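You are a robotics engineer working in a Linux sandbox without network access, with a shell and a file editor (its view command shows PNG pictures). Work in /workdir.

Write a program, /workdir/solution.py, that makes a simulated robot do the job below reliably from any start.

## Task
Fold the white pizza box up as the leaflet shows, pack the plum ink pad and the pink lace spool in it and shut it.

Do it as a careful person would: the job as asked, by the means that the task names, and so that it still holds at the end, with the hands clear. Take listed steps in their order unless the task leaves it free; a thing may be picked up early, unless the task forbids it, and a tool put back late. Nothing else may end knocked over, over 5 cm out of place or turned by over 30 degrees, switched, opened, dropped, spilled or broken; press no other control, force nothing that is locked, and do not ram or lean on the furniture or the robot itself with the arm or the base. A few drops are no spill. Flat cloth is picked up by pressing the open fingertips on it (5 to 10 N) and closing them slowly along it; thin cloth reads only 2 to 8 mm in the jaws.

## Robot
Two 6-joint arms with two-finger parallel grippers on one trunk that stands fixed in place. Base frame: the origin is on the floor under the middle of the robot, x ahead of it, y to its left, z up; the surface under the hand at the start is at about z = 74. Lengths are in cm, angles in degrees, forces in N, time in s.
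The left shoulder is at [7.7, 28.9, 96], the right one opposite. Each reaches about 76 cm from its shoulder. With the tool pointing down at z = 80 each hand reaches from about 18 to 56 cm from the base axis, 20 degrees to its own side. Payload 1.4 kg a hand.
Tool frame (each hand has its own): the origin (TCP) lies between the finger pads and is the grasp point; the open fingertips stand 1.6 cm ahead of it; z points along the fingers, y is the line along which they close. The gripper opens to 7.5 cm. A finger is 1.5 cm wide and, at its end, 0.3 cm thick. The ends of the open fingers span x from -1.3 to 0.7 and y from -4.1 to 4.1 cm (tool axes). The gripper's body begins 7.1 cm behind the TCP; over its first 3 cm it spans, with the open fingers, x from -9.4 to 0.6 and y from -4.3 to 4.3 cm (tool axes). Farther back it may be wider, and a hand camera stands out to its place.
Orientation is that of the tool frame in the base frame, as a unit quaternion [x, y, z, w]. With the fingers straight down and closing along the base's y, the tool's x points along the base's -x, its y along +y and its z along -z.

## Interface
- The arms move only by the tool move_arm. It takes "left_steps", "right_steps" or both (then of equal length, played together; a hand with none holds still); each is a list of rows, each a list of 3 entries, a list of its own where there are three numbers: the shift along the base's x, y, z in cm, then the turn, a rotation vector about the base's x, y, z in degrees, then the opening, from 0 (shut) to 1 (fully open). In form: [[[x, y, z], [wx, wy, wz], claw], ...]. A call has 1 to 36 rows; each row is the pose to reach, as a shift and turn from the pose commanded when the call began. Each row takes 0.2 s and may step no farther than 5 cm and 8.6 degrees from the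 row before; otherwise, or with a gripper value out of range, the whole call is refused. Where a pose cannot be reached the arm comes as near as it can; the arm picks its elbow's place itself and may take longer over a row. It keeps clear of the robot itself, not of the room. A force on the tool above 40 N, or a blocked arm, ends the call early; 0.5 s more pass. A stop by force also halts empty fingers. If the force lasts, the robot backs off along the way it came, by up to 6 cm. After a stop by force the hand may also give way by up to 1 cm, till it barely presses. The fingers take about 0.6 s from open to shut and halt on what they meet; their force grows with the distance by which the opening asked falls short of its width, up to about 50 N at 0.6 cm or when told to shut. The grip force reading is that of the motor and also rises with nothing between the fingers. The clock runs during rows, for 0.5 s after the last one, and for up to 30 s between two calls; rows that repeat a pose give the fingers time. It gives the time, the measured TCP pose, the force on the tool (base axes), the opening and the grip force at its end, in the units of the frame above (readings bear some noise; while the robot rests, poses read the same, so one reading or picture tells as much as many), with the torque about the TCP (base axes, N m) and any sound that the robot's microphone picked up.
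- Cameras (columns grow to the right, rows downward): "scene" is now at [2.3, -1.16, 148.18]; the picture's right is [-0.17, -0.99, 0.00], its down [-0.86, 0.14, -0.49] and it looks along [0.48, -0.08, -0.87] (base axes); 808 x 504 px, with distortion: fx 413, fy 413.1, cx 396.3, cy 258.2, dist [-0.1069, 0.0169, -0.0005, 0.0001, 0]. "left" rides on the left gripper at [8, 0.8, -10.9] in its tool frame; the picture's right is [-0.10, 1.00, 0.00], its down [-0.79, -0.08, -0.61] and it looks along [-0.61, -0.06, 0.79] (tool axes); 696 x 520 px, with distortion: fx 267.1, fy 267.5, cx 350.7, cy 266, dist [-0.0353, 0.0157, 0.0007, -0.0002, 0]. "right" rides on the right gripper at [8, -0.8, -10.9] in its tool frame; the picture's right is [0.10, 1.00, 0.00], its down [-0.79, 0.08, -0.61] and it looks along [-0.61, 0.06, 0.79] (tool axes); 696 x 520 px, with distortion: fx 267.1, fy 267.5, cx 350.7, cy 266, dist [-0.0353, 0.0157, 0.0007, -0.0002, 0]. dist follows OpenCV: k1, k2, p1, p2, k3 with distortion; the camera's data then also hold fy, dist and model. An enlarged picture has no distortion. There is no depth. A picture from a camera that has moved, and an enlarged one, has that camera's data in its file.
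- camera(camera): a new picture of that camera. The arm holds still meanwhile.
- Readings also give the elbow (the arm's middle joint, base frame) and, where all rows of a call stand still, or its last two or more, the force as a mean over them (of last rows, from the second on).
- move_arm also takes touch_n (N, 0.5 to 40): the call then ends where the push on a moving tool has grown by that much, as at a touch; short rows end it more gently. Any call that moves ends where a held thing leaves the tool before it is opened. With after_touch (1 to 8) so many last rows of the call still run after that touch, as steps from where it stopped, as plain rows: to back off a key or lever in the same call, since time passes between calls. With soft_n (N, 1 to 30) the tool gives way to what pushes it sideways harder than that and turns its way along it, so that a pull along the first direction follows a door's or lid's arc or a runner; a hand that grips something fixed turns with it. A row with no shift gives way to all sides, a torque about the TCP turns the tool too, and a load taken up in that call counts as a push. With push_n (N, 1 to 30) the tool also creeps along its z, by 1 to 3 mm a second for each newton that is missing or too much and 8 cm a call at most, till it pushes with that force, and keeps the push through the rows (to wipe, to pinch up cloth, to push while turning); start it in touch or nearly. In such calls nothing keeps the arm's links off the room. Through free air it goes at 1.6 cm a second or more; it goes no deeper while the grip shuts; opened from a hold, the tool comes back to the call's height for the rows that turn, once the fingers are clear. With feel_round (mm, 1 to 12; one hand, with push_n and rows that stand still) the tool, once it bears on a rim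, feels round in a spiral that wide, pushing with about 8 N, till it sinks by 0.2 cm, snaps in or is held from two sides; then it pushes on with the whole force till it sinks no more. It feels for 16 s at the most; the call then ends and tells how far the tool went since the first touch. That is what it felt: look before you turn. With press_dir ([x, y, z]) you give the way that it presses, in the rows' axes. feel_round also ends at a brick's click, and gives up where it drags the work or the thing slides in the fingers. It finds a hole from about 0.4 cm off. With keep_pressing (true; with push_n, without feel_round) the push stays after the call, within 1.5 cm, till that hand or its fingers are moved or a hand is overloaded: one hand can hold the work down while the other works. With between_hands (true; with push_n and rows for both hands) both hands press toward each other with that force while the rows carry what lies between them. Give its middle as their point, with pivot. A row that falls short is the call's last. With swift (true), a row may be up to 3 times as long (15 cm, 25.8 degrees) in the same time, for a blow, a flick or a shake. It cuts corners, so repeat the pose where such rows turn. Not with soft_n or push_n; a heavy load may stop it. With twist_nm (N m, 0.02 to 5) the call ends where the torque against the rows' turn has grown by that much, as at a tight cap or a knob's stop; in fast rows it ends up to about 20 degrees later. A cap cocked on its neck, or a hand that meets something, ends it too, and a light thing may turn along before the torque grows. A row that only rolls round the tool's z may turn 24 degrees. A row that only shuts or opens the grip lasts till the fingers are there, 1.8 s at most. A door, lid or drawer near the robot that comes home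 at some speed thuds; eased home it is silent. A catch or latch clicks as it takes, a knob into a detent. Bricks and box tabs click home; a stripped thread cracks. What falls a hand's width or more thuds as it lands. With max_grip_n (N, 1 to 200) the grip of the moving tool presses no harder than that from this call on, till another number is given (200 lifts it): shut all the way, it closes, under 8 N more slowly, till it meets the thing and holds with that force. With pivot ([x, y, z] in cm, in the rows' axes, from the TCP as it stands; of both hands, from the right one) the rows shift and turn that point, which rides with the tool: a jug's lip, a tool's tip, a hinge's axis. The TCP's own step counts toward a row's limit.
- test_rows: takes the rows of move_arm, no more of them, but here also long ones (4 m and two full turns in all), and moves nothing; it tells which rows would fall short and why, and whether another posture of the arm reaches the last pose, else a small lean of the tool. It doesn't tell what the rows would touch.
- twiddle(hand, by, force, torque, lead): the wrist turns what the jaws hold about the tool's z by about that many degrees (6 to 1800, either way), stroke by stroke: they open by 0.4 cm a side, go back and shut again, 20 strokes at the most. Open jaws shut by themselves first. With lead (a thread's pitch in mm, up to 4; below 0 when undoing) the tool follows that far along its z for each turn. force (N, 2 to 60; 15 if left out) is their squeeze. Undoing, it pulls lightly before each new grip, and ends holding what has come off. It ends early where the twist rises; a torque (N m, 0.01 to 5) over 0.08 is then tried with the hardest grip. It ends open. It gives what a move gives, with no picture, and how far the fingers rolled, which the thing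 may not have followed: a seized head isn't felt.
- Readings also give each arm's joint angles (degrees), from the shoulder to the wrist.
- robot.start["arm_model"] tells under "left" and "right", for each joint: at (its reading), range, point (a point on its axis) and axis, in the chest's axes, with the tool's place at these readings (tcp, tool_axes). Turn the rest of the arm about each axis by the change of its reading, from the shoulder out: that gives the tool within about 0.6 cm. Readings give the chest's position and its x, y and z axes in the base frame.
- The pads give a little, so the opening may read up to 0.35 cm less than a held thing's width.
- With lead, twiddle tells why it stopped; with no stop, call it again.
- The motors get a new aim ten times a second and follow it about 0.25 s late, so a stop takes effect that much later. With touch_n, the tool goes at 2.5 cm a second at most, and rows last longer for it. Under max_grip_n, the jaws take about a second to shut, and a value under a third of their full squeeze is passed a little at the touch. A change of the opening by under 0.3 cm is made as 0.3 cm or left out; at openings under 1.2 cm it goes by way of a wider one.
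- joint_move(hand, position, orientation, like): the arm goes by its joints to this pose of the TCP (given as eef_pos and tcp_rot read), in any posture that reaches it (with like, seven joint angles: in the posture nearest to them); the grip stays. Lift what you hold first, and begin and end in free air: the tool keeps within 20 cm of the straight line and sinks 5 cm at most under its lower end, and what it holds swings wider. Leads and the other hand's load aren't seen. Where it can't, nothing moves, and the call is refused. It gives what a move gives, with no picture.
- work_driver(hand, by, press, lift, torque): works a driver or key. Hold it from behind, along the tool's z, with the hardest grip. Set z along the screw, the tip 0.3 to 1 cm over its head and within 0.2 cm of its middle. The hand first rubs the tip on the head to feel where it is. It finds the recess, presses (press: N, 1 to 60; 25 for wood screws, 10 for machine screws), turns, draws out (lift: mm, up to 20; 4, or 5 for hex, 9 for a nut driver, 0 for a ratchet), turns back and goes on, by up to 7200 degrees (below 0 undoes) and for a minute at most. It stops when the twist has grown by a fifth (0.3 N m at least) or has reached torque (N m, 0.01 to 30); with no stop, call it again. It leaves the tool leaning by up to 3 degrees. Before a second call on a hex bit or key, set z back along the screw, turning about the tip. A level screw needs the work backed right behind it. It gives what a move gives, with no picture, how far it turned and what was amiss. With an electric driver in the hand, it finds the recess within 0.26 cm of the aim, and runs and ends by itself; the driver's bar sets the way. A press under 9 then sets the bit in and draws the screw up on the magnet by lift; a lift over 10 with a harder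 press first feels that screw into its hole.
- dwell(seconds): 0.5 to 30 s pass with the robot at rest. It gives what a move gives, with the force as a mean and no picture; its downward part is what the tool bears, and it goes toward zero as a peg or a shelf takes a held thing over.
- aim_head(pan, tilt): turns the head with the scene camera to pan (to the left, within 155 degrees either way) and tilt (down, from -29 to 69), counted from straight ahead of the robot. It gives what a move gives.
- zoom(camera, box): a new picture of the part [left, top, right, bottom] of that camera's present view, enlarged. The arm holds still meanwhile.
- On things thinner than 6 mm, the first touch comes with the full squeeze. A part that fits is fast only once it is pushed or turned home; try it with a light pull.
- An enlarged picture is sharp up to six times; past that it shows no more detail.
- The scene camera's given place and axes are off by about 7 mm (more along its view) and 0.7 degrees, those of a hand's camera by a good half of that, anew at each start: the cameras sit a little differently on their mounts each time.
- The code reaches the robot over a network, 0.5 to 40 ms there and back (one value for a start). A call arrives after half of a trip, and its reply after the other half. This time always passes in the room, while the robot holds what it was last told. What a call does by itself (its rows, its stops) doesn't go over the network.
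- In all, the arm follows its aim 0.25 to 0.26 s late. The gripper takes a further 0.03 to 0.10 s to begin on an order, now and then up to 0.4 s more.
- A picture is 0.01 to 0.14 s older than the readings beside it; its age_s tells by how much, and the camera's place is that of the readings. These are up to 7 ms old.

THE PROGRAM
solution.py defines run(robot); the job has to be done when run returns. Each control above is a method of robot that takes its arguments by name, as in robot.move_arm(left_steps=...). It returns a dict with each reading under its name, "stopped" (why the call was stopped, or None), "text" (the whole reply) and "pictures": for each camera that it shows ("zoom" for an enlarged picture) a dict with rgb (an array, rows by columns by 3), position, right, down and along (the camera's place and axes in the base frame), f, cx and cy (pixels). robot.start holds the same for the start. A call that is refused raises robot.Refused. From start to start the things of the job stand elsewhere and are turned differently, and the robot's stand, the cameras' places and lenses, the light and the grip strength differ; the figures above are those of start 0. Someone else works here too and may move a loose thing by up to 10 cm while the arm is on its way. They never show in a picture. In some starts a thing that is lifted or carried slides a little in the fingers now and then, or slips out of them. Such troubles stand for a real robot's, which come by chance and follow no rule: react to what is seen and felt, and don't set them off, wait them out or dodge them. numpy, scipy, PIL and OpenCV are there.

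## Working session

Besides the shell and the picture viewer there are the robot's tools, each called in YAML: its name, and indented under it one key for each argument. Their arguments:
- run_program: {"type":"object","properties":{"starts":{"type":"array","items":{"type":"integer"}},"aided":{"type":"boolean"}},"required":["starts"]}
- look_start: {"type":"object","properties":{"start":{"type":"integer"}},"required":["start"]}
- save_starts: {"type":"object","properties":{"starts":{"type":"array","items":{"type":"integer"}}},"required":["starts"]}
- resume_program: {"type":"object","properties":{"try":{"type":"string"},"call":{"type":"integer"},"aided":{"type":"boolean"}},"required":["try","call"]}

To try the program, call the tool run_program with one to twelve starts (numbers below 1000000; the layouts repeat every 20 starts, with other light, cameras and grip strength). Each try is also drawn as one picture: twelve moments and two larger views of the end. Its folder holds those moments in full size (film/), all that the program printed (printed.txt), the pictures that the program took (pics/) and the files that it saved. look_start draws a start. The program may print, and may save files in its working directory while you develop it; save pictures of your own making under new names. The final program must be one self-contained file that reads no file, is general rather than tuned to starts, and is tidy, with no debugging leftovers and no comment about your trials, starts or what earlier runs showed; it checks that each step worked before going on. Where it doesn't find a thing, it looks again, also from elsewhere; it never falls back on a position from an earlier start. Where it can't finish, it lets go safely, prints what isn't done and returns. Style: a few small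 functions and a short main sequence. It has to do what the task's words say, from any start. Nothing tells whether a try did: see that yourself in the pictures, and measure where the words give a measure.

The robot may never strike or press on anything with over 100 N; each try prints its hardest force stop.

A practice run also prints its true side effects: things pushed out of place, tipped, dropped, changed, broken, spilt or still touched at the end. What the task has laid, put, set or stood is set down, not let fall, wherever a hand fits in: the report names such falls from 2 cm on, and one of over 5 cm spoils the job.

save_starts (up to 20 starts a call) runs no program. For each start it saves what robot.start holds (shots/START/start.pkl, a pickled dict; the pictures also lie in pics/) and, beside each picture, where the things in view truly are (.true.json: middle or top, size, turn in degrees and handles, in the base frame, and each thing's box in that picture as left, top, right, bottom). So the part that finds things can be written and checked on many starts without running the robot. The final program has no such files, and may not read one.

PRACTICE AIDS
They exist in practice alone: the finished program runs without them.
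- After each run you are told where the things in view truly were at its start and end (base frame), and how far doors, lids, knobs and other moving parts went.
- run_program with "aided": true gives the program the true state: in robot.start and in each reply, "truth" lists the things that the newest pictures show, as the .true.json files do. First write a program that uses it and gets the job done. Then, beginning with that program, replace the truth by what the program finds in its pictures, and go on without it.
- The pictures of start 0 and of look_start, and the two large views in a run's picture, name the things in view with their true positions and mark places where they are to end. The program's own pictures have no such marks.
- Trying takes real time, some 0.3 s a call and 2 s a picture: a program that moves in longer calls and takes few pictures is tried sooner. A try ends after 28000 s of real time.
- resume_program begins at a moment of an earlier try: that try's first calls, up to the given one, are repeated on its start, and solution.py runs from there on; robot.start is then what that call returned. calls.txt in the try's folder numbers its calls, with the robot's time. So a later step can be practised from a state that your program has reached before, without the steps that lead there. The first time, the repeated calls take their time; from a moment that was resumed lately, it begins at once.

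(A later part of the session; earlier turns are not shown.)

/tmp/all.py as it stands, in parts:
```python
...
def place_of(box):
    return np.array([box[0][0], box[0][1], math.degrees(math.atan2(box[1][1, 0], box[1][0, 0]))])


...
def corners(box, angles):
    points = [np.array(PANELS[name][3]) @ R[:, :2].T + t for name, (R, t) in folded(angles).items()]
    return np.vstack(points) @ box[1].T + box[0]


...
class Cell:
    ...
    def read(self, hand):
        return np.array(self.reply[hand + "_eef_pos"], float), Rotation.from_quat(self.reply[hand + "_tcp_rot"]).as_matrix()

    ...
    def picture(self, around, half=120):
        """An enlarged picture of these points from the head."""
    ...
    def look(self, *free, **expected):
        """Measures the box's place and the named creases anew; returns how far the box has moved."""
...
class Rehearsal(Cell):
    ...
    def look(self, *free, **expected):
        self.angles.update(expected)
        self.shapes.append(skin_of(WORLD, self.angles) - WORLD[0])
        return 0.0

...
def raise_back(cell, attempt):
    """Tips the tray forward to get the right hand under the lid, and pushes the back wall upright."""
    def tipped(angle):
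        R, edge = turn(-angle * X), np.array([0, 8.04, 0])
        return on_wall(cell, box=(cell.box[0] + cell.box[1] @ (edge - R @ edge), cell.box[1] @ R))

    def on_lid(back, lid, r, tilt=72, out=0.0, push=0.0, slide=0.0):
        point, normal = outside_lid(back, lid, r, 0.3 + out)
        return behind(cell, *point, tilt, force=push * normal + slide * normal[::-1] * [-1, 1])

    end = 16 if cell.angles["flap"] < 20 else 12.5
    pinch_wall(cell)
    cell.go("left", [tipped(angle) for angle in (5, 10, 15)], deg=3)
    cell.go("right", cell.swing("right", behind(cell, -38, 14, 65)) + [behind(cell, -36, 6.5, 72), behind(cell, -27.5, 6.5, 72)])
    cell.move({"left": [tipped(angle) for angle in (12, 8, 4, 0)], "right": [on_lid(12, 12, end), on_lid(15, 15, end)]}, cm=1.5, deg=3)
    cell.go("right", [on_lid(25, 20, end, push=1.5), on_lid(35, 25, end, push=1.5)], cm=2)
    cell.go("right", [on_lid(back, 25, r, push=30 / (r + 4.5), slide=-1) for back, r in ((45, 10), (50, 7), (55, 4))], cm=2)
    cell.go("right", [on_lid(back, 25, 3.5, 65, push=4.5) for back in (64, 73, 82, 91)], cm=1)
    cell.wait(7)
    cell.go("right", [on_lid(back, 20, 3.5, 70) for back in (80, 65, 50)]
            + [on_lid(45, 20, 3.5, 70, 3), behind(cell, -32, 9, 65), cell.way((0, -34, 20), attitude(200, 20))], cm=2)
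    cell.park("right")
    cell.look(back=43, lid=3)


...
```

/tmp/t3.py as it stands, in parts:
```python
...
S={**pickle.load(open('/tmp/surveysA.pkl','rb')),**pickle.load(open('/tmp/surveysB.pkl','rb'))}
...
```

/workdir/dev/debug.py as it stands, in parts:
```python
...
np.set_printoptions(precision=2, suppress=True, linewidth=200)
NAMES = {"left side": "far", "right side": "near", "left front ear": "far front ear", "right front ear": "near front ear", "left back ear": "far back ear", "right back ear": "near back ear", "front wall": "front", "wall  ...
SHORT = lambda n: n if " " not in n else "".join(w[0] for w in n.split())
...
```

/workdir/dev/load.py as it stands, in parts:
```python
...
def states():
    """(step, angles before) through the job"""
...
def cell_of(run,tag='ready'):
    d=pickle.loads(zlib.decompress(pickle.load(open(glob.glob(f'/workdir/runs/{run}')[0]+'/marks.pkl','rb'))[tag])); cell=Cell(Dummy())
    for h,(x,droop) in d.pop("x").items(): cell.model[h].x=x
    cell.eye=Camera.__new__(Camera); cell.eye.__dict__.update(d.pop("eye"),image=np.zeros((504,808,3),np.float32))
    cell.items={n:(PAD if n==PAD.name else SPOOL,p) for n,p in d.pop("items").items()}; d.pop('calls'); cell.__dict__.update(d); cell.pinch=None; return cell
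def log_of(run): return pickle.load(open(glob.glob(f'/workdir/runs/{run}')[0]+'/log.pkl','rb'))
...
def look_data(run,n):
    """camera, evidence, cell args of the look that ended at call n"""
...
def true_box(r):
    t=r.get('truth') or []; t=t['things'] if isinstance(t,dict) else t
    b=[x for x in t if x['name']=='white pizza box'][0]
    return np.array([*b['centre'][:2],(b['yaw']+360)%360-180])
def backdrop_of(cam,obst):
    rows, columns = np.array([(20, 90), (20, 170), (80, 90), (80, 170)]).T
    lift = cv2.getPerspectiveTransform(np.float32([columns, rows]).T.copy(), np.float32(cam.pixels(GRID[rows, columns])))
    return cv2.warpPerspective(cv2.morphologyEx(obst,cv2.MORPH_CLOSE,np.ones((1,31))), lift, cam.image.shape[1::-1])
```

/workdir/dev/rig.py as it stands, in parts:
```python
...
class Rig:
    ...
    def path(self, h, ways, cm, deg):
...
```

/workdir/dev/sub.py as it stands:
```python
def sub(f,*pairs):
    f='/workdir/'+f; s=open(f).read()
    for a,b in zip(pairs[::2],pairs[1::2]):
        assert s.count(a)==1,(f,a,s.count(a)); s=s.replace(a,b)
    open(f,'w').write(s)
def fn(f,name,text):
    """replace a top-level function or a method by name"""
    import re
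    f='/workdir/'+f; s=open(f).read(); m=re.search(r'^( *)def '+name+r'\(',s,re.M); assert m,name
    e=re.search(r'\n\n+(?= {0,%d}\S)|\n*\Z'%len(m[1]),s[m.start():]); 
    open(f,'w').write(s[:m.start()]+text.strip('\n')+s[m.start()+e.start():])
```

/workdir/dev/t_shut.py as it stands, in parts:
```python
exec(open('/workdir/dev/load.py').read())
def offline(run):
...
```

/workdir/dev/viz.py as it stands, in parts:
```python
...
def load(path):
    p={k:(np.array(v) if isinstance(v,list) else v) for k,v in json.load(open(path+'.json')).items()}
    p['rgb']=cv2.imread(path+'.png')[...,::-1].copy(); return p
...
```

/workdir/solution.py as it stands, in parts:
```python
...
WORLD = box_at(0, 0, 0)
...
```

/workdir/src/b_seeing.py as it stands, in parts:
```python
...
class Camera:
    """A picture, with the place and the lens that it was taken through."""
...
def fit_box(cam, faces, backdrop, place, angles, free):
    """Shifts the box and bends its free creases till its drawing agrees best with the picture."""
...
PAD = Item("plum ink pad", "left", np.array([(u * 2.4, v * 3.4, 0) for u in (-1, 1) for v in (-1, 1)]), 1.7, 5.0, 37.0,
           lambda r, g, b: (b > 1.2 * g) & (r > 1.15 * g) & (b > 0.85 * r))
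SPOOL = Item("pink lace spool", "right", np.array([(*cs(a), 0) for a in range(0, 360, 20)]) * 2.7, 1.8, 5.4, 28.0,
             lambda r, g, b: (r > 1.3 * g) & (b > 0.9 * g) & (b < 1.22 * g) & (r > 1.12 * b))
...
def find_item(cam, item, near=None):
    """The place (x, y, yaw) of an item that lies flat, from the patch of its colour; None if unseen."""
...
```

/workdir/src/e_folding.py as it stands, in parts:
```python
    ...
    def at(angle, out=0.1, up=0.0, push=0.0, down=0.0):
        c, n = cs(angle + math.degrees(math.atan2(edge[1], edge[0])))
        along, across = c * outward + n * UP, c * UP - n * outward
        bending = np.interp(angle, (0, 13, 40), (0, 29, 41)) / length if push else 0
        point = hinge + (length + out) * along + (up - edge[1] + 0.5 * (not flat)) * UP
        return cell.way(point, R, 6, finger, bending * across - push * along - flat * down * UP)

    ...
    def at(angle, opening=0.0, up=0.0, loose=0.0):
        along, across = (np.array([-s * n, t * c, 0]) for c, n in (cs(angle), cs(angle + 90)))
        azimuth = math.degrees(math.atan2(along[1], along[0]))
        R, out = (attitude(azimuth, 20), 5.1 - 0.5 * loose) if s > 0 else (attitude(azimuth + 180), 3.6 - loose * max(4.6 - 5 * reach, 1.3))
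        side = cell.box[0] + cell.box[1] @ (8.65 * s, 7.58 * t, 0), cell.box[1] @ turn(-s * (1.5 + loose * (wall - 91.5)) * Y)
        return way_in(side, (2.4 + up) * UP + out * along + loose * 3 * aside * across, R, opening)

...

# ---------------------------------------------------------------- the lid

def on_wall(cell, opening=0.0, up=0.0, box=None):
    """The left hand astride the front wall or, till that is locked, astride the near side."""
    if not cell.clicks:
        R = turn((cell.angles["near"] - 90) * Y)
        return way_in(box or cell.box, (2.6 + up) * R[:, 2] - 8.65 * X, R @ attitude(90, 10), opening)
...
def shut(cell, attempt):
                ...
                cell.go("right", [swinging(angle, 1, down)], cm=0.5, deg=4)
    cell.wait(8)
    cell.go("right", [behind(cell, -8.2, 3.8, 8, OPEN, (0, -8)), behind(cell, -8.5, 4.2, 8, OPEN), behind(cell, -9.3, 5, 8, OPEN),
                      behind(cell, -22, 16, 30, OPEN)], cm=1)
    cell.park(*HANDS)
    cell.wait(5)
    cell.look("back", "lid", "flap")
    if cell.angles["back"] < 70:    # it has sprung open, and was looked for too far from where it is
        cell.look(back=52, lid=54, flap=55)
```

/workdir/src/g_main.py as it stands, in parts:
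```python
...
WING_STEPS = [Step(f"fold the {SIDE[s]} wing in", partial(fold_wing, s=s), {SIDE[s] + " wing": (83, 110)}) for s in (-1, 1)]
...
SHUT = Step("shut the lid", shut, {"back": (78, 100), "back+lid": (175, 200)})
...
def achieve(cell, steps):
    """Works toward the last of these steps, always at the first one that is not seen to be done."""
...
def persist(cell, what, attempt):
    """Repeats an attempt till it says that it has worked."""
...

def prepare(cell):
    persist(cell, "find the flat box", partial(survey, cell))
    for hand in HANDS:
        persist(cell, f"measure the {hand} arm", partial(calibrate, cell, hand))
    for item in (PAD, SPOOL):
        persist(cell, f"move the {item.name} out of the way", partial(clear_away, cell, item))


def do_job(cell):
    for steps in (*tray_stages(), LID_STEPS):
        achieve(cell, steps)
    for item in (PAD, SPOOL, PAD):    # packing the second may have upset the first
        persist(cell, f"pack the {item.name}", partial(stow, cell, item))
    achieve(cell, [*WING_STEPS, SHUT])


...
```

```bash
cd /workdir && cat > /tmp/t7.py <<'E'
exec(open('/workdir/dev/load.py').read())
import os
NAMES={"back wall":"back","lid":"lid","lid flap":"flap"}
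seen=0
for d in sorted(glob.glob('/workdir/runs/*/log.pkl'))[::-1]:
    run=d.split('/')[-2]
    if int(run[:3])<70: break
    try: log,looks=log_of(run)
    except Exception: continue
    L={l[0]:l for l in log}
    for k,p,R,args,out in looks:
        if len(args)<3 or not isinstance(args[-2],dict): continue
        place,angles,free=args[-3:]
        r=L.get(k)
        if not r or 'lid' not in free: continue
        t=r[4].get('truth') or []; t=t['things'] if isinstance(t,dict) else t
        T={NAMES[x['name'].replace('white pizza box ','')]:x['now'] for x in t if x['name'].replace('white pizza box ','') in NAMES and 'now' in x}
        if T.get('lid',0)>22 and T.get('lid',0)<88:
            try:
                cam,ev,_,_,_=look_data(run,k); c=cell_of(run,list(pickle.load(open(f'/workdir/runs/{run}/marks.pkl','rb')))[0]); bd=backdrop_of(cam,c.obstacles)
            except Exception as e:
                print(run,k,T,'no data',type(e).__name__); continue
            a={**angles,'back':88,'lid':94,'flap':85}
            pl,b,f=fit_box(cam,ev,bd,np.array(place),a,['back','lid','flap'])
            s=f"{b['back']:.0f}/{b['lid']:.0f}/{b['flap']:.0f} fit {f:.2f}"
            if b['back']<70:
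                pl,b,f=fit_box(cam,ev,bd,pl,{**angles,'back':52,'lid':54,'flap':55},['back','lid','flap']); s+=f" then {b['back']:.0f}/{b['lid']:.0f}/{b['flap']:.0f} fit {f:.2f}"
            print(run,k,T,s,flush=True); seen+=1
    if seen>24: break
E
timeout 500 python3 /tmp/t7.py
```

```text
134_start4015 378 {'back': 6.5, 'lid': 61.4} 7/61/2 fit 0.99 then 29/44/20 fit 0.98
134_start4015 379 {'back': 6.5, 'lid': 61.4} 14/52/14 fit 0.97 then 28/44/20 fit 0.98
134_start4015 380 {'back': 6.5, 'lid': 61.4} 24/39/23 fit 0.95 then 28/45/19 fit 0.98
134_start4015 383 {'back': 6.5, 'lid': 61.0} -0/68/34 fit 0.98 then 47/20/31 fit 0.97
134_start4015 400 {'back': 6.6, 'lid': 64.6} 30/47/13 fit 0.98 then 30/55/16 fit 0.98
134_start4015 401 {'back': 6.6, 'lid': 64.6} 2/67/8 fit 0.99 then 22/54/18 fit 0.98
134_start4015 402 {'back': 6.6, 'lid': 64.6} -5/73/13 fit 0.99 then 26/50/18 fit 0.98
134_start4015 413 {'back': 6.7, 'lid': 65.6} 10/73/-3 fit 0.98 then 32/56/8 fit 0.96
134_start4015 414 {'back': 6.7, 'lid': 65.6} -4/74/14 fit 0.99 then 28/51/7 fit 0.98
134_start4015 415 {'back': 6.7, 'lid': 65.6} 23/45/19 fit 0.98 then 27/49/22 fit 0.98
134_start4015 426 {'back': 6.7, 'lid': 65.9} 12/56/22 fit 0.99 then 28/51/6 fit 0.98
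134_start4015 427 {'back': 6.7, 'lid': 65.8} 13/55/20 fit 0.99 then 25/54/7 fit 0.98
134_start4015 428 {'back': 6.7, 'lid': 65.8} 18/50/13 fit 0.95 then 22/54/16 fit 0.98
134_start4015 439 {'back': 6.7, 'lid': 65.9} 16/54/7 fit 0.99 then 26/53/7 fit 0.98
134_start4015 440 {'back': 6.7, 'lid': 65.9} 15/53/19 fit 0.99 then 29/50/4 fit 0.98
134_start4015 441 {'back': 6.7, 'lid': 65.9} 13/52/14 fit 0.89 then 20/53/16 fit 0.98
134_start4015 452 {'back': 6.7, 'lid': 65.9} 17/54/6 fit 0.99 then 29/50/3 fit 0.98
134_start4015 453 {'back': 6.7, 'lid': 65.9} 14/54/21 fit 0.99 then 29/50/1 fit 0.98
134_start4015 454 {'back': 6.7, 'lid': 65.9} 20/48/117 fit 0.98 then 23/56/6 fit 0.98
134_start4015 462 {'back': 3.9, 'lid': 57.7} 5/54/14 fit 0.98 then 12/55/16 fit 0.98
134_start4015 470 {'back': 3.9, 'lid': 57.7} -2/70/10 fit 0.97 then 3/71/102 fit 0.97
134_start4015 481 {'back': 6.7, 'lid': 66.0} 24/56/-4 fit 0.97 then 39/38/0 fit 0.97
134_start4015 482 {'back': 6.7, 'lid': 66.0} 0/58/17 fit 0.82 then 15/52/15 fit 0.96
134_start4015 483 {'back': 6.7, 'lid': 66.0} 20/51/3 fit 0.99 then 25/53/-3 fit 0.97
097_start45 531 {'flap': 91.6, 'lid': 84.1} 86/84/85 fit 1.00
```

```bash
cd /workdir && sed -i "s/if int(run\[:3\])<70: break/if int(run[:3])<55: break\n    if int(run[:3])>121: continue/" /tmp/t7.py && timeout 400 python3 /tmp/t7.py
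```

```text
097_start45 531 {'flap': 91.6, 'lid': 84.1} 86/84/85 fit 1.00
097_start35 518 {'flap': 70.0, 'lid': 39.2} 22/73/61 fit 0.89 then 50/41/57 fit 0.97
096_start33 503 {'flap': 19.4, 'lid': 53.7} 18/92/30 fit 0.95 then 52/51/40 fit 0.98
096_start33 509 {'back': 51.1, 'lid': 53.0} 38/68/14 fit 0.96 then 52/54/16 fit 0.97
096_start33 512 {'back': 50.8, 'lid': 52.9} 43/61/20 fit 0.98 then 54/52/18 fit 0.99
096_start33 521 {'back': 49.2, 'lid': 51.7} 36/68/15 fit 0.96 then 52/54/10 fit 0.97
096_start33 524 {'back': 48.8, 'lid': 51.7} 35/66/17 fit 0.96 then 52/54/10 fit 0.94
096_start33 539 {'back': 49.8, 'lid': 52.9} 42/62/24 fit 0.97 then 56/50/29 fit 0.88
096_start33 542 {'back': 49.3, 'lid': 52.5} 44/60/24 fit 0.96 then 56/50/23 fit 0.93
096_start33 557 {'back': 48.3, 'lid': 51.6} 48/53/27 fit 0.98 then 52/54/20 fit 0.93
096_start33 558 {'back': 48.3, 'lid': 51.6} 49/52/26 fit 0.98 then 50/56/22 fit 0.92
096_start33 579 {'back': 47.6, 'lid': 50.5} 73/31/22 fit 0.94
096_start33 580 {'back': 47.6, 'lid': 50.5} 24/89/14 fit 0.87 then 52/54/12 fit 0.94
096_start33 589 {'back': 47.3, 'lid': 50.2} 17/96/16 fit 0.87 then 50/53/23 fit 0.95
096_start33 592 {'back': 47.3, 'lid': 50.2} 83/102/31 fit 0.89
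096_start33 602 {'back': 47.0, 'lid': 50.0} 83/102/22 fit 0.89
096_start33 619 {'back': 49.8, 'lid': 51.6} 46/54/67 fit 0.96 then 50/54/42 fit 0.99
096_start33 636 {'back': 52.3, 'lid': 53.6} 52/52/55 fit 0.97 then 52/51/52 fit 0.98
096_start33 637 {'back': 52.3, 'lid': 53.6} 53/51/46 fit 0.99 then 51/52/60 fit 0.98
096_start33 638 {'back': 52.3, 'lid': 53.6} 51/54/34 fit 0.99 then 49/54/57 fit 0.97
096_start33 641 {'back': 50.6, 'lid': 53.1} 56/42/68 fit 0.92 then 55/45/52 fit 0.96
096_start33 642 {'back': 50.6, 'lid': 53.1} 20/87/43 fit 0.96 then 49/54/40 fit 0.98
096_start33 651 {'back': 49.7, 'lid': 51.9} 48/53/30 fit 0.96 then 55/51/23 fit 0.94
083_start24 604 {'lid': 43.7, 'flap': 59.9} 33/65/60 fit 0.96 then 46/54/52 fit 0.95
083_start24 620 {'lid': 51.4, 'flap': 48.0} 55/46/68 fit 0.98 then 52/51/53 fit 0.98
083_start24 626 {'back': 50.7, 'lid': 50.5} 32/74/37 fit 0.96 then 52/51/40 fit 0.99
083_start24 645 {'lid': 52.1, 'flap': 48.0, 'back': 52.3} 35/72/61 fit 0.96 then 52/54/38 fit 0.99
083_start24 651 {'back': 50.9, 'lid': 51.1} 31/76/44 fit 0.95 then 52/51/45 fit 0.99
```

```bash
cd /workdir && sed -n '/^def patches/,$p' src/b_seeing.py; cat src/f_packing.py
```

```text
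def patches(cam, colour):
    """Convex outlines of what may have this colour, be the light warm or cold."""
    for cast in (0.94, 1.0, 1.06):
        mask = (colour(*(cam.image * [cast, 1, 1 / cast]).transpose(2, 0, 1)) & (cam.image.max(2) > 30)).astype(np.uint8)
        mask = cv2.morphologyEx(cv2.morphologyEx(mask, cv2.MORPH_OPEN, np.ones((2, 2))), cv2.MORPH_CLOSE, np.ones((5, 5)))
        hulls = (cv2.convexHull(contour) for contour in cv2.findContours(mask, cv2.RETR_EXTERNAL, cv2.CHAIN_APPROX_SIMPLE)[0])
        yield from (hull.astype(np.float32) for hull in hulls if cv2.contourArea(hull) > 150)


def find_item(cam, item, near=None):
    """The place (x, y, yaw) of an item that lies flat, from the patch of its colour; None if unseen."""
    def outline(x):
        rim = item.rim @ turn(x[2] * UP).T + [x[0], x[1], TABLE]
        return cv2.convexHull(cam.pixels(np.vstack([rim, rim + item.height * UP])).astype(np.float32))

    def overlap(x):
        mine = outline(x)
        both = cv2.intersectConvexConvex(mine, patch)[0]
        return both / (cv2.contourArea(mine) + cv2.contourArea(patch) - both + 1e-6)

    found = [(0.0, None)]
    for patch in patches(cam, item.colour):
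        x, y, _ = cam.on_level(patch.mean(0), TABLE + item.height / 2)[0]
        start = max((np.array([x, y, yaw]) for yaw in range(-90, 90, 15)), key=overlap)
        if overlap(start) > 0.4 and (near is None or math.dist((x, y), near[:2]) < 14):
            found.append(climb(overlap, start, np.diag([1, 1, 15]), (0.5, 0.2, 0.08, 0.03))[::-1])
    fit, place = max(found, key=lambda pair: pair[0])
    return place if fit > 0.79 else None


# ---------------------------------------------------------------- the items

SPOTS = {PAD.name: (2.6, 2.1), SPOOL.name: (-2.6, -3.8)}
LANE = ((-16.5, -32.0), (-16.0, -5.0))     # the way past the lid
GRIP_HEIGHT, LOOK_HEIGHT = 0.4, 5.3


def top_of(item, place):
    return item.rim @ turn(place[2] * UP).T + [*place[:2], TABLE + item.height]


def in_box_frame(cell, points):
    return (points - cell.box[0]) @ cell.box[1]


def is_packed(cell, item, place):
    """Whether the item lies in the tray, clear of where the wings and the flap come down."""
    u, v, _ = in_box_frame(cell, top_of(item, place)).T
    return abs(u).max() < 7.4 and v.min() > -8.2 and v.max() < 6.2


def hand_view(cell, hand):
    cam = Camera(cell.call("camera", camera=hand)["pictures"][hand])
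    return cell.model[hand].camera(cam, cell.read(hand))


def views(cell, item):
    """Pictures of the item's side of the table, then of the rest of it, then from the hands."""
    s = SIGN[item.hand]
    for sides in ((12 * s, 52 * s), (-22, 22), (-12 * s, -52 * s)):
        yield cell.picture(np.array([(x, y, TABLE) for x in (22, 62) for y in sides]))
    for hand, way in (("left", cell.way((0, 4, 15), attitude(90, 10), OPEN)),
                      (item.hand, way_in(WORLD, (36, 38 * s, 17), attitude(180, 10), OPEN))):
        cell.go(hand, cell.swing(hand, way) + [way])
        view = hand_view(cell, hand)
        cell.park(hand)
        yield view


def locate(cell, item):
    """Finds an item, and notes it as something to keep clear of unless it lies in the tray."""
    cell.items.pop(item.name, None)
    for view in views(cell, item):
        place = find_item(view, item)
        if place is not None:
            if abs(in_box_frame(cell, top_of(item, place).mean(0))).max() > 8.6:
                cell.items[item.name] = (item, place)
            return place
    raise Stopped(f"the {item.name} is not in sight")


def in_the_way(cell):
    """Points on what stands up from the table: the box's walls, its lid and the loose items."""
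    points = np.vstack([skin_of(cell.box, cell.angles), *(top_of(*known) for known in cell.items.values())])
    return np.vstack([points[points[:, 2] > TABLE + 0.7], np.zeros(3)])


def room_among(things, hand, postures, opening):
    return gap_between(spheres(hand, postures, opening), (things, 0))


def over(R, place, w, opening=0.0):
    """The pads' middle over this place, the fingertips w above the table."""
    return way_in(WORLD, (*place[:2] + 0.9 * R[:2, 0], w), R, opening)


def attitude_for(cell, item, place, opening, leans=(0, 12, 24)):
    """An attitude, as upright as may be, in which the hand has reach and room to come down on the item at this place."""
    def reach(R):
        told = joints(hand, *cell.model[hand].order(over(R, place, LOOK_HEIGHT)))
        return min(*within_limits(told), told[2] - BENT + 10)

    def merit(R):
        descent = [joints(hand, *over(R, place, w)[:2]) for w in (GRIP_HEIGHT, 2.5, 5, 8)]
        return min(reach(R) / 24, room_among(things, hand, descent, opening), 0.5) - abs(R[2, :2]) @ (0.2, 0.35)

    hand, things = item.hand, in_the_way(cell)
    own, turns = ((place[2] + 90) % 180 - 90, (90, 270)) if item is PAD else (0, (90, 120, 150, 60, 180, 30))
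    options = [attitude(own + SIGN[hand] * more, lean, tilt) for lean in leans for tilt in (0, 5, -5, 10, -10) for more in turns]
    if max(map(reach, options)) <= 0:
        raise Stopped(f"the hand does not reach the {item.name}'s place")
    return max((R for R in options if reach(R) > 0), key=merit)


def way_up(cell, hand, way):
    """Way points up from this one to where the hand can swing past the box to its parking place."""
    things, rest, ways = in_the_way(cell), joints(hand, *parked(hand)[:2]), []
    for up in (7, 10, 13, 16, 20):
        ways.append(cell.in_reach(hand, way._replace(p=way.p + up * UP)))
        if room_among(things, hand, np.linspace(joints(hand, *ways[-1][:2]), rest, 16), way.opening) > 2:
            break
    return ways


def pick(cell, item):
    """Grips an item, after a close look at it unless the tray's walls would hide it. Returns its place and the hand's attitude."""
    hand, place = item.hand, locate(cell, item)
    in_tray = not cell.items.pop(item.name, None)
    for _ in range(4):
        R = attitude_for(cell, item, place, OPEN)
        down = way_up(cell, hand, over(R, place, 1, OPEN))[::-1]
        cell.go(hand, cell.swing(hand, down[0]) + down + [over(R, place, LOOK_HEIGHT, OPEN)] * 2)
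        before, place = place, place if in_tray else find_item(hand_view(cell, hand), item, place)
        if place is None:
            raise Stopped(f"the {item.name} is gone")
        if math.dist(place[:2], before[:2]) < 1.5:
            break
    if item is PAD:
        R = turn(((place[2] - before[2] + 90) % 180 - 90) * UP) @ R
    cell.go(hand, [over(R, place, w, OPEN) for w in (3.5, GRIP_HEIGHT, GRIP_HEIGHT)], cm=1)
    cell.go(hand, [over(R, place, GRIP_HEIGHT)] * 7, max_grip_n=14)
    cell.check_grip(hand, item.name, item.width)
    return place, R


def low_route(cell, item, stops, first, last):
    """Way points along these stops, just high enough to clear what is in the way; the hand turns from first to last."""
    def roll_at(R, place):
        return joints(hand, *over(R, place, 1)[:2])[5]

    hand, things, ways = item.hand, in_the_way(cell), []
    places = np.vstack([np.linspace(a, b, int(math.dist(a, b) / 1.5) + 2) for a, b in zip(stops, stops[1:])])
    for place, roll in zip(places, np.linspace(roll_at(first, stops[0]), roll_at(last, stops[-1]), len(places))):
        R = turn(SIGN[hand] * (roll - roll_at(last, place)) * UP) @ last
        below = things[np.linalg.norm(things[:, :2] - place, axis=1) < item.rim.max() + 2.8, 2] - TABLE
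        w = below.max(initial=np.interp(place[0], (26, 30), (4.8, 2))) + 1.3 + GRIP_HEIGHT    # higher near the trunk
        while w < 20 and room_among(things, hand, [joints(hand, *over(R, place, w)[:2])], item.width) < 1.2:
            w += 1
        ways.append(over(R, place, w))
    return [cell.in_reach(hand, way) for way in (ways[0]._replace(R=first), *ways)]


def bring(cell, item, start, R, stops, end, level):
    """Carries the item that is held from start by the stops to end, and sets it down there."""
    hand, opening, cell.in_hand = item.hand, item.width + 1.3, item
    lean = math.degrees(math.atan2(-R[2, 0], -R[2, 2]))    # kept, so that the item stays level
    last = over(attitude_for(cell, item, end, opening, [lean]), end, GRIP_HEIGHT + level)
    cell.go(hand, low_route(cell, item, [start[:2], *stops, end[:2]], R, last.R), cm=2)
    cell.check_grip(hand, item.name, item.width)
    cell.go(hand, [last._replace(p=last.p + 0.8 * UP)], cm=1.5)
    cell.check_grip(hand, item.name, item.width)
    cell.go(hand, [last._replace(force=-3 * UP)] * 2, cm=0.4)
    loose, cell.in_hand = last._replace(opening=opening), None
    cell.go(hand, [loose] * 4 + way_up(cell, hand, loose), cm=2)
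    cell.park(hand)


def put_aside(cell, item):
    """Moves an item that lies where the blank is to be folded to a bare spot beside that."""
    start, R = pick(cell, item)
    x, y = GRID[..., 0], SIGN[item.hand] * GRID[..., 1]
    merit = np.minimum(cell.bare, 6) - 0.03 * abs(x - start[0]) - abs(y - item.keep_off - 6) / 4
    merit[(x > 52) | (x < max(cell.table_edge + 4, 28))] -= 9
    bring(cell, item, start, R, [], np.array([*GRID[np.unravel_index(merit.argmax(), merit.shape)][:2], 0]), 0)


def try_packing(cell):
    """The poses that packing passes through; the weight of the item keeps them over the table."""
    for item in (PAD, SPOOL):
        stops = [(*stop, 6) for stop in LANE if item is SPOOL] + [(*SPOTS[item.name], 1)]
        cell.go(item.hand, [cell.way(stop, attitude(90 * SIGN[item.hand]), OPEN, force=-4 * UP) for stop in stops])
        cell.park(item.hand)


def pack(cell, item):
    cell.in_hand = None
    start, R = pick(cell, item)
    u, v, _ = in_box_frame(cell, top_of(item, start).mean(0))
    stops = [*(LANE[int(u < -12):] if v < -9 else ()), SPOTS[item.name]]
    *stops, end = ((cell.box[0] + cell.box[1] @ (*stop, 0))[:2] for stop in stops)
    bring(cell, item, start, R, stops, np.array([*end, place_of(cell.box)[2]]), CARD)
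```

```bash
cd /workdir && python3 - <<'E'
exec(open('/workdir/dev/sub.py').read())
sub('src/g_main.py','''def prepare(cell):
''','''def close_up(cell):
    """Shuts the lid; it is not shut as long as the pad shows."""
    achieve(cell, [*WING_STEPS, SHUT])
    if find_item(cell.picture(corners(cell.box, {})[:4]), PAD, place_of(cell.box)) is None:
        return True
    cell.look(**SPRUNG_OPEN)
    return False


def prepare(cell):
''','''partial(stow, cell, item))
    achieve(cell, [*WING_STEPS, SHUT])
''','''partial(stow, cell, item))
    persist(cell, SHUT.what, partial(close_up, cell))
''')
sub('src/e_folding.py','''        cell.look(back=52, lid=54, flap=55)''','''        cell.look(**SPRUNG_OPEN)''',
'''# ---------------------------------------------------------------- the lid

''','''# ---------------------------------------------------------------- the lid

SPRUNG_OPEN = {"back": 52, "lid": 54, "flap": 55}


''')
E
cat > /tmp/t8.py <<'E'
import sys; sys.path.insert(0,'/tmp')
from t3 import *
for run,ks in (('096_start33',(503,509,521,579,592,602,636,642)),('083_start24',(604,620,626,651)),('097_start35',(518,)),('097_start45',(531,))):
    for k in ks:
        cam,ev,args,out,r=look_data(run,k)
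        print(run,k,find_item(cam,PAD,out[0]),find_item(cam,SPOOL,out[0]))
print([run for run in S if find_item(Camera(pic(S[run][3])).at(S[run][0]['p'],S[run][0]['R']),PAD,np.array([42,6,0])) is not None])
E
python3 /tmp/t8.py
```

```text
096_start33 503 [46.44  8.54  1.2 ] None
096_start33 509 None [ 39.97  -6.19 -37.95]
096_start33 521 None [ 42.6   -0.52 -75.75]
096_start33 579 [53.2  -2.68  0.  ] [ 47.87  -8.96 -41.55]
096_start33 592 [55.58 -1.52 -1.2 ] [ 50.12  -7.72 -40.65]
096_start33 602 [57.11  0.03  0.45] [ 51.94  -6.44 -56.55]
096_start33 636 [44.22  6.91  0.9 ] None
096_start33 642 [46.52  5.07  0.45] None
083_start24 604 [47.94  7.94  5.4 ] [ 43.56   0.99 -52.65]
083_start24 620 [48.06  6.93  6.6 ] [ 43.73  -0.02 -55.5 ]
083_start24 626 [48.39  6.9   4.8 ] [ 43.68   0.08 -82.5 ]
083_start24 651 [48.68  5.33  2.4 ] [ 43.72  -1.42 -77.25]
097_start35 518 [50.38  7.75  0.75] [ 44.73   1.64 -34.8 ]
097_start45 531 None None
['128_start4005']
```

```bash
cd /workdir && python3 - <<'E'
exec(open('/workdir/dev/sub.py').read())
sub('src/g_main.py','''    """Shuts the lid; it is not shut as long as the pad shows."""
''','''    """Shuts the lid, which is not shut as long as an item shows."""
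''','''    if find_item(cell.picture(corners(cell.box, {})[:4]), PAD, place_of(cell.box)) is None:
''','''    view = cell.picture(corners(cell.box, {})[:4])
    if all(find_item(view, item, place_of(cell.box)) is None for item in (PAD, SPOOL)):
''')
E
cat > /tmp/t9.py <<'E'
import sys; sys.path.insert(0,'/tmp')
from t3 import *
print([run for run in S if find_item(Camera(pic(S[run][3])).at(S[run][0]['p'],S[run][0]['R']),SPOOL,np.array([42,6,0])) is not None])
print(corners(WORLD,{})[:4])
print([(s.what) for s,_ in states()][-3:])
E
python3 /tmp/t9.py; cat src/*.py > solution.py; cp -r src bak/src_138; python3 -m py_compile solution.py; diff -r bak/src_136 src
```

```text
[]
[[ 8.65 -7.9  74.14]
 [ 8.65  7.9  74.14]
 [-8.65  7.9  74.14]
 [-8.65 -7.9  74.14]]
['fold the far wing in', 'fold the flap in', 'shut the lid']
diff -r bak/src_136/a_geometry.py src/a_geometry.py
15c15
< from scipy.ndimage import map_coordinates
---
> from scipy.ndimage import binary_fill_holes, map_coordinates
diff -r bak/src_136/b_seeing.py src/b_seeing.py
204c204,205
<     axes, lowest = np.eye(len(guess)), np.array([-75 if "ear" in name else -8 for name in free])
---
>     axes = np.eye(len(guess))
>     lowest = np.array([-75 if "ear" in name else max(angles[name] - 45, -8) if name == "lid" else -8 for name in free])
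diff -r bak/src_136/d_survey.py src/d_survey.py
40c40,41
<     solid = cv2.morphologyEx(cv2.morphologyEx(beyond.astype(np.uint8), cv2.MORPH_CLOSE, np.ones((3, 3))), cv2.MORPH_OPEN, np.ones((17, 17)))
---
>     with_print = binary_fill_holes(cv2.morphologyEx(beyond.astype(np.uint8), cv2.MORPH_CLOSE, np.ones((3, 3))))
>     solid = cv2.morphologyEx(with_print.astype(np.uint8), cv2.MORPH_OPEN, np.ones((17, 17)))
diff -r bak/src_136/e_folding.py src/e_folding.py
270a271,273
> SPRUNG_OPEN = {"back": 52, "lid": 54, "flap": 55}
> 
> 
442a446
>     cell.angles.update(back=88, lid=94, flap=85)
445c449,452
<     cell.go("right", [swinging(angle, 1, down) for angle, down in ((83, 7), (86, 8), (89, 10), (92, 12), (92, 14))], cm=0.5, deg=4)
---
>     with suppress(Stopped):
>         for angle, down in ((83, 7), (86, 8), (89, 10), (92, 12), (92, 14)):
>             if np.linalg.norm(cell.feel("right", TIP)[1]) < 18:
>                 cell.go("right", [swinging(angle, 1, down)], cm=0.5, deg=4)
451c458
<     cell.look(back=88, lid=94, flap=85)
---
>     cell.look("back", "lid", "flap")
453c460
<         cell.look(back=52, lid=54, flap=55)
---
>         cell.look(**SPRUNG_OPEN)
diff -r bak/src_136/g_main.py src/g_main.py
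125a126,135
> def close_up(cell):
>     """Shuts the lid, which is not shut as long as an item shows."""
>     achieve(cell, [*WING_STEPS, SHUT])
>     view = cell.picture(corners(cell.box, {})[:4])
>     if all(find_item(view, item, place_of(cell.box)) is None for item in (PAD, SPOOL)):
>         return True
>     cell.look(**SPRUNG_OPEN)
>     return False
> 
> 
139c149
<     achieve(cell, [*WING_STEPS, SHUT])
---
>     persist(cell, SHUT.what, partial(close_up, cell))
```

run_program:
  starts: [9016,9002,9003,9007,9008,9009,9011,9014,9017,9015,9001,9010]

```text
start 9016: the program ran to its end; ended at 1315 s after 519 calls; force stops 0; side effects: none; picture: runs/138_start9016/film.png
truly, at the start (base frame, cm): white pizza box middle [27.5, 3.5, 74.1], turned 169.0 degrees; plum ink pad middle [36.3, 30.7, 74.8], turned -66.0 degrees; white pizza box inside top [27.5, 3.4, 74.3], turned 169.0 degrees; pink lace spool middle [35.5, -39.2, 74.9], turned -123.0 degrees; white pizza box front wall middle [29.5, 13.7, 74.1], turned to -0.0 degrees (shut 90.0, open 0.0); white pizza box wall top middle [30.1, 16.4, 74.1], turned to -0.0 degrees (shut 90.0, open 0.0); white pizza box right side middle [16.7, 5.7, 74.1], turned to 0.0 degrees (shut 90.0, open 0.0); white pizza box right front ear middle [18.7, 16.0, 74.1], turned to -0.0 degrees (shut 90.0, open 0.0); white pizza box inner wall middle [30.6, 19.0, 74.1], turned to 0.0 degrees (shut 90.0, open 0.0); white pizza box left side middle [38.4, 1.4, 74.1], turned to 0.0 degrees (shut 90.0, open 0.0); white pizza box back wall middle [25.5, -6.6, 74.1], turned to -0.0 degrees (shut 90.0, open 0.0); white pizza box left front ear middle [40.4, 11.7, 74.1], turned to -0.0 degrees (shut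 90.0, open 0.0); white pizza box right back ear middle [14.7, -4.4, 74.1], turned to 0.0 degrees (shut 90.0, open 0.0); white pizza box left back ear middle [36.4, -8.7, 74.1], turned to 0.0 degrees (shut 90.0, open 0.0); white pizza box lid flap middle [21.8, -25.4, 74.1], turned to 0.0 degrees (shut 90.0, open 0.0); white pizza box lid middle [23.6, -16.2, 74.1], turned to -0.0 degrees (shut 90.0, open 0.0)
truly, at the end (base frame, cm): white pizza box middle [40.2, 6.9, 74.1], turned 178.0 degrees; plum ink pad middle [42.9, 9.0, 75.1], turned -92.0 degrees; pink t-shirt middle [51.5, 50.7, 76.2], its own corners (two of the hem, then the upper outer ends) [[53.8, 45.6, 74.3], [50.9, 51.1, 74.2], [57.7, 53.9, 74.1], [40.0, 46.3, 74.1]], the middle of its top edge [48.0, 55.2, 74.2], 22% lying open; white pizza box wall top middle [40.5, 14.5, 79.0], turned to 86.8 degrees (shut 90.0, open 0.0); white pizza box front wall middle [40.5, 14.8, 76.6], turned to 89.4 degrees (shut 90.0, open 0.0); white pizza box inner wall middle [40.4, 14.1, 76.6], turned to 92.4 degrees (shut 90.0, open 0.0); white pizza box lid flap middle [40.4, 13.6, 76.3], turned to 84.6 degrees (shut 90.0, open 0.0); white pizza box right side middle [31.6, 7.2, 76.6], turned to 91.2 degrees (shut 90.0, open 0.0); white pizza box right lid wing middle [32.0, 6.7, 76.8], turned to 92.1 degrees (shut 90.0, open 0.0); white pizza box lid middle [40.1, 6.2, 78.6], turned to 95.0 degrees (shut 90.0, open 0.0); white pizza box left side middle [48.8, 6.6, 76.6], turned to 91.3 degrees (shut 90.0, open 0.0); white pizza box left lid wing middle [48.3, 6.1, 76.8], turned to 91.7 degrees (shut 90.0, open 0.0)
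truly, parts that move: white pizza box front wall turns from 90 (shut) to 0 (open) degrees: -0 at the start, -1 to 91.4 on the way, 89.4 at the end; white pizza box wall top turns from 90 (shut) to 0 (open) degrees: -0 at the start, -0.1 to 96.8 on the way, 86.8 at the end; white pizza box right side turns from 90 (shut) to 0 (open) degrees: 0 at the start, 0 to 153.9 on the way, 91.2 at the end; white pizza box right front ear turns from 90 (shut) to 0 (open) degrees: -0 at the start, -56.2 to 152.9 on the way, 89.6 at the end; white pizza box inner wall turns from 90 (shut) to 0 (open) degrees: 0 at the start, 0 to 110.2 on the way, 92.4 at the end; white pizza box left side turns from 90 (shut) to 0 (open) degrees: 0 at the start, 0 to 159.1 on the way, 91.3 at the end; white pizza box back wall turns from 90 (shut) to 0 (open) degrees: -0 at the start, -1.3 to 90.6 on the way, 87.6 at the end; white pizza box left front ear turns from 90 (shut) to 0 (open) degrees: -0 at the start, -73.2 to 152 on the way, 89.6 at the end

start 9002: the program ran to its end; ended at 1316 s after 510 calls; force stops 2, the hardest at 40 N; side effects: none; picture: runs/138_start9002/film.png
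truly, at the start (base frame, cm): white pizza box middle [30.9, -10.5, 74.1], turned 155.0 degrees; plum ink pad middle [36.0, 17.7, 74.8], turned -82.0 degrees; white pizza box inside top [30.8, -10.7, 74.3], turned 155.0 degrees; pink lace spool middle [31.5, -50.4, 74.9], turned -100.0 degrees; white pizza box left lid wing middle [31.4, -33.3, 74.1], turned to 0.0 degrees (shut 90.0, open 0.0); white pizza box right front ear middle [25.3, 3.6, 74.1], turned to -0.0 degrees (shut 90.0, open 0.0); white pizza box left back ear middle [36.5, -24.5, 74.1], turned to 0.0 degrees (shut 90.0, open 0.0); white pizza box front wall middle [35.2, -1.2, 74.1], turned to -0.0 degrees (shut 90.0, open 0.0); white pizza box wall top middle [36.4, 1.3, 74.1], turned to -0.0 degrees (shut 90.0, open 0.0); white pizza box lid middle [22.4, -28.8, 74.1], turned to -0.0 degrees (shut 90.0, open 0.0); white pizza box inner wall middle [37.5, 3.8, 74.1], turned to 0.0 degrees (shut 90.0, open 0.0); white pizza box right side middle [20.8, -5.9, 74.1], turned to 0.0 degrees (shut 90.0, open 0.0); white pizza box lid flap middle [18.4, -37.3, 74.1], turned to 0.0 degrees (shut 90.0, open 0.0); white pizza box back wall middle [26.5, -19.9, 74.1], turned to -0.0 degrees (shut 90.0, open 0.0); white pizza box left front ear middle [45.3, -5.7, 74.1], turned to -0.0 degrees (shut 90.0, open 0.0); white pizza box left side middle [40.9, -15.2, 74.1], turned to 0.0 degrees (shut 90.0, open 0.0)
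truly, at the end (base frame, cm): white pizza box middle [42.9, 8.2, 74.1], turned -179.0 degrees; plum ink pad middle [45.3, 10.4, 75.1], turned -88.0 degrees; pink t-shirt middle [51.5, 40.7, 76.2], its own corners (two of the hem, then the upper outer ends) [[53.8, 35.6, 74.3], [50.9, 41.1, 74.2], [57.7, 43.9, 74.1], [40.0, 36.3, 74.1]], the middle of its top edge [48.0, 45.2, 74.2], 22% lying open; white pizza box wall top middle [42.7, 15.8, 79.0], turned to 88.9 degrees (shut 90.0, open 0.0); white pizza box front wall middle [42.7, 16.1, 76.6], turned to 89.4 degrees (shut 90.0, open 0.0); white pizza box inner wall middle [42.7, 15.4, 76.6], turned to 90.4 degrees (shut 90.0, open 0.0); white pizza box lid flap middle [42.7, 15.0, 76.4], turned to 84.7 degrees (shut 90.0, open 0.0); white pizza box right side middle [34.3, 8.0, 76.6], turned to 91.3 degrees (shut 90.0, open 0.0); white pizza box right lid wing middle [34.8, 7.6, 76.8], turned to 91.9 degrees (shut 90.0, open 0.0); kit box leaflet middle [64.3, -23.7, 87.3], turned -80.0 degrees; white pizza box lid middle [42.9, 7.5, 78.6], turned to 94.8 degrees (shut 90.0, open 0.0); white pizza box left side middle [51.5, 8.4, 76.6], turned to 91.3 degrees (shut 90.0, open 0.0); white pizza box left lid wing middle [51.0, 7.9, 76.8], turned to 91.5 degrees (shut 90.0, open 0.0)
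truly, parts that move: white pizza box left lid wing turns from 90 (shut) to 0 (open) degrees: 0 at the start, 0 to 153.8 on the way, 91.5 at the end; white pizza box right front ear turns from 90 (shut) to 0 (open) degrees: -0 at the start, -72.5 to 151.9 on the way, 89.6 at the end; white pizza box left back ear turns from 90 (shut) to 0 (open) degrees: 0 at the start, -70.5 to 152 on the way, 90.1 at the end; white pizza box front wall turns from 90 (shut) to 0 (open) degrees: -0 at the start, -2.8 to 91.5 on the way, 89.4 at the end; white pizza box wall top turns from 90 (shut) to 0 (open) degrees: -0 at the start, -0 to 97.2 on the way, 88.9 at the end; white pizza box lid turns from 90 (shut) to 0 (open) degrees: -0 at the start, -1.2 to 94.8 on the way, 94.8 at the end; white pizza box inner wall turns from 90 (shut) to 0 (open) degrees: 0 at the start, 0 to 109.5 on the way, 90.4 at the end; white pizza box right side turns from 90 (shut) to 0 (open) degrees: 0 at the start, 0 to 158.9 on the way, 91.3 at the end
Broke off an attempt to crease the near side: stopped in row 4 (right hand): the force on the tool passed its limit at 40 N (the readings are from after the stop); the commanded pose is now the measured one

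start 9003: the program ran to its end; ended at 1246 s after 481 calls; force stops 0; side effects: none; picture: runs/138_start9003/film.png
truly, at the start (base frame, cm): white pizza box middle [33.2, -2.0, 74.1], turned -173.0 degrees; plum ink pad middle [32.8, 25.6, 74.8], turned -114.0 degrees; white pizza box inside top [33.2, -2.1, 74.3], turned -173.0 degrees; pink lace spool middle [30.4, -40.6, 74.9], turned -97.0 degrees; white pizza box front wall middle [31.9, 8.3, 74.1], turned to -0.0 degrees (shut 90.0, open 0.0); white pizza box wall top middle [31.5, 11.0, 74.1], turned to -0.0 degrees (shut 90.0, open 0.0); white pizza box inner wall middle [31.2, 13.7, 74.1], turned to 0.0 degrees (shut 90.0, open 0.0); white pizza box left front ear middle [42.8, 9.8, 74.1], turned to -0.0 degrees (shut 90.0, open 0.0); white pizza box right front ear middle [20.9, 7.1, 74.1], turned to -0.0 degrees (shut 90.0, open 0.0); white pizza box left side middle [44.2, -0.6, 74.1], turned to 0.0 degrees (shut 90.0, open 0.0); white pizza box right side middle [22.2, -3.4, 74.1], turned to 0.0 degrees (shut 90.0, open 0.0); white pizza box back wall middle [34.5, -12.2, 74.1], turned to -0.0 degrees (shut 90.0, open 0.0); white pizza box right back ear middle [23.5, -13.5, 74.1], turned to 0.0 degrees (shut 90.0, open 0.0); white pizza box lid middle [35.7, -21.9, 74.1], turned to 0.0 degrees (shut 90.0, open 0.0); white pizza box right lid wing middle [25.8, -23.5, 74.1], turned to 0.0 degrees (shut 90.0, open 0.0); white pizza box left back ear middle [45.4, -10.8, 74.1], turned to 0.0 degrees (shut 90.0, open 0.0)
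truly, at the end (base frame, cm): white pizza box middle [43.9, 6.4, 74.1], turned -180.0 degrees; plum ink pad middle [46.6, 9.0, 75.1], turned -89.0 degrees; pink t-shirt middle [51.5, 45.7, 76.2], its own corners (two of the hem, then the upper outer ends) [[53.8, 40.7, 74.3], [50.9, 46.1, 74.2], [57.7, 49.0, 74.1], [40.0, 41.3, 74.1]], the middle of its top edge [48.0, 50.3, 74.2], 22% lying open; white pizza box wall top middle [43.9, 14.0, 79.0], turned to 89.2 degrees (shut 90.0, open 0.0); white pizza box front wall middle [43.9, 14.4, 76.6], turned to 89.5 degrees (shut 90.0, open 0.0); white pizza box inner wall middle [43.9, 13.7, 76.6], turned to 90.9 degrees (shut 90.0, open 0.0); white pizza box lid flap middle [43.9, 13.2, 76.3], turned to 83.7 degrees (shut 90.0, open 0.0); white pizza box right side middle [35.3, 6.4, 76.6], turned to 91.5 degrees (shut 90.0, open 0.0); white pizza box right lid wing middle [35.8, 5.9, 76.8], turned to 92.2 degrees (shut 90.0, open 0.0); white pizza box lid middle [43.9, 5.7, 78.6], turned to 95.0 degrees (shut 90.0, open 0.0)
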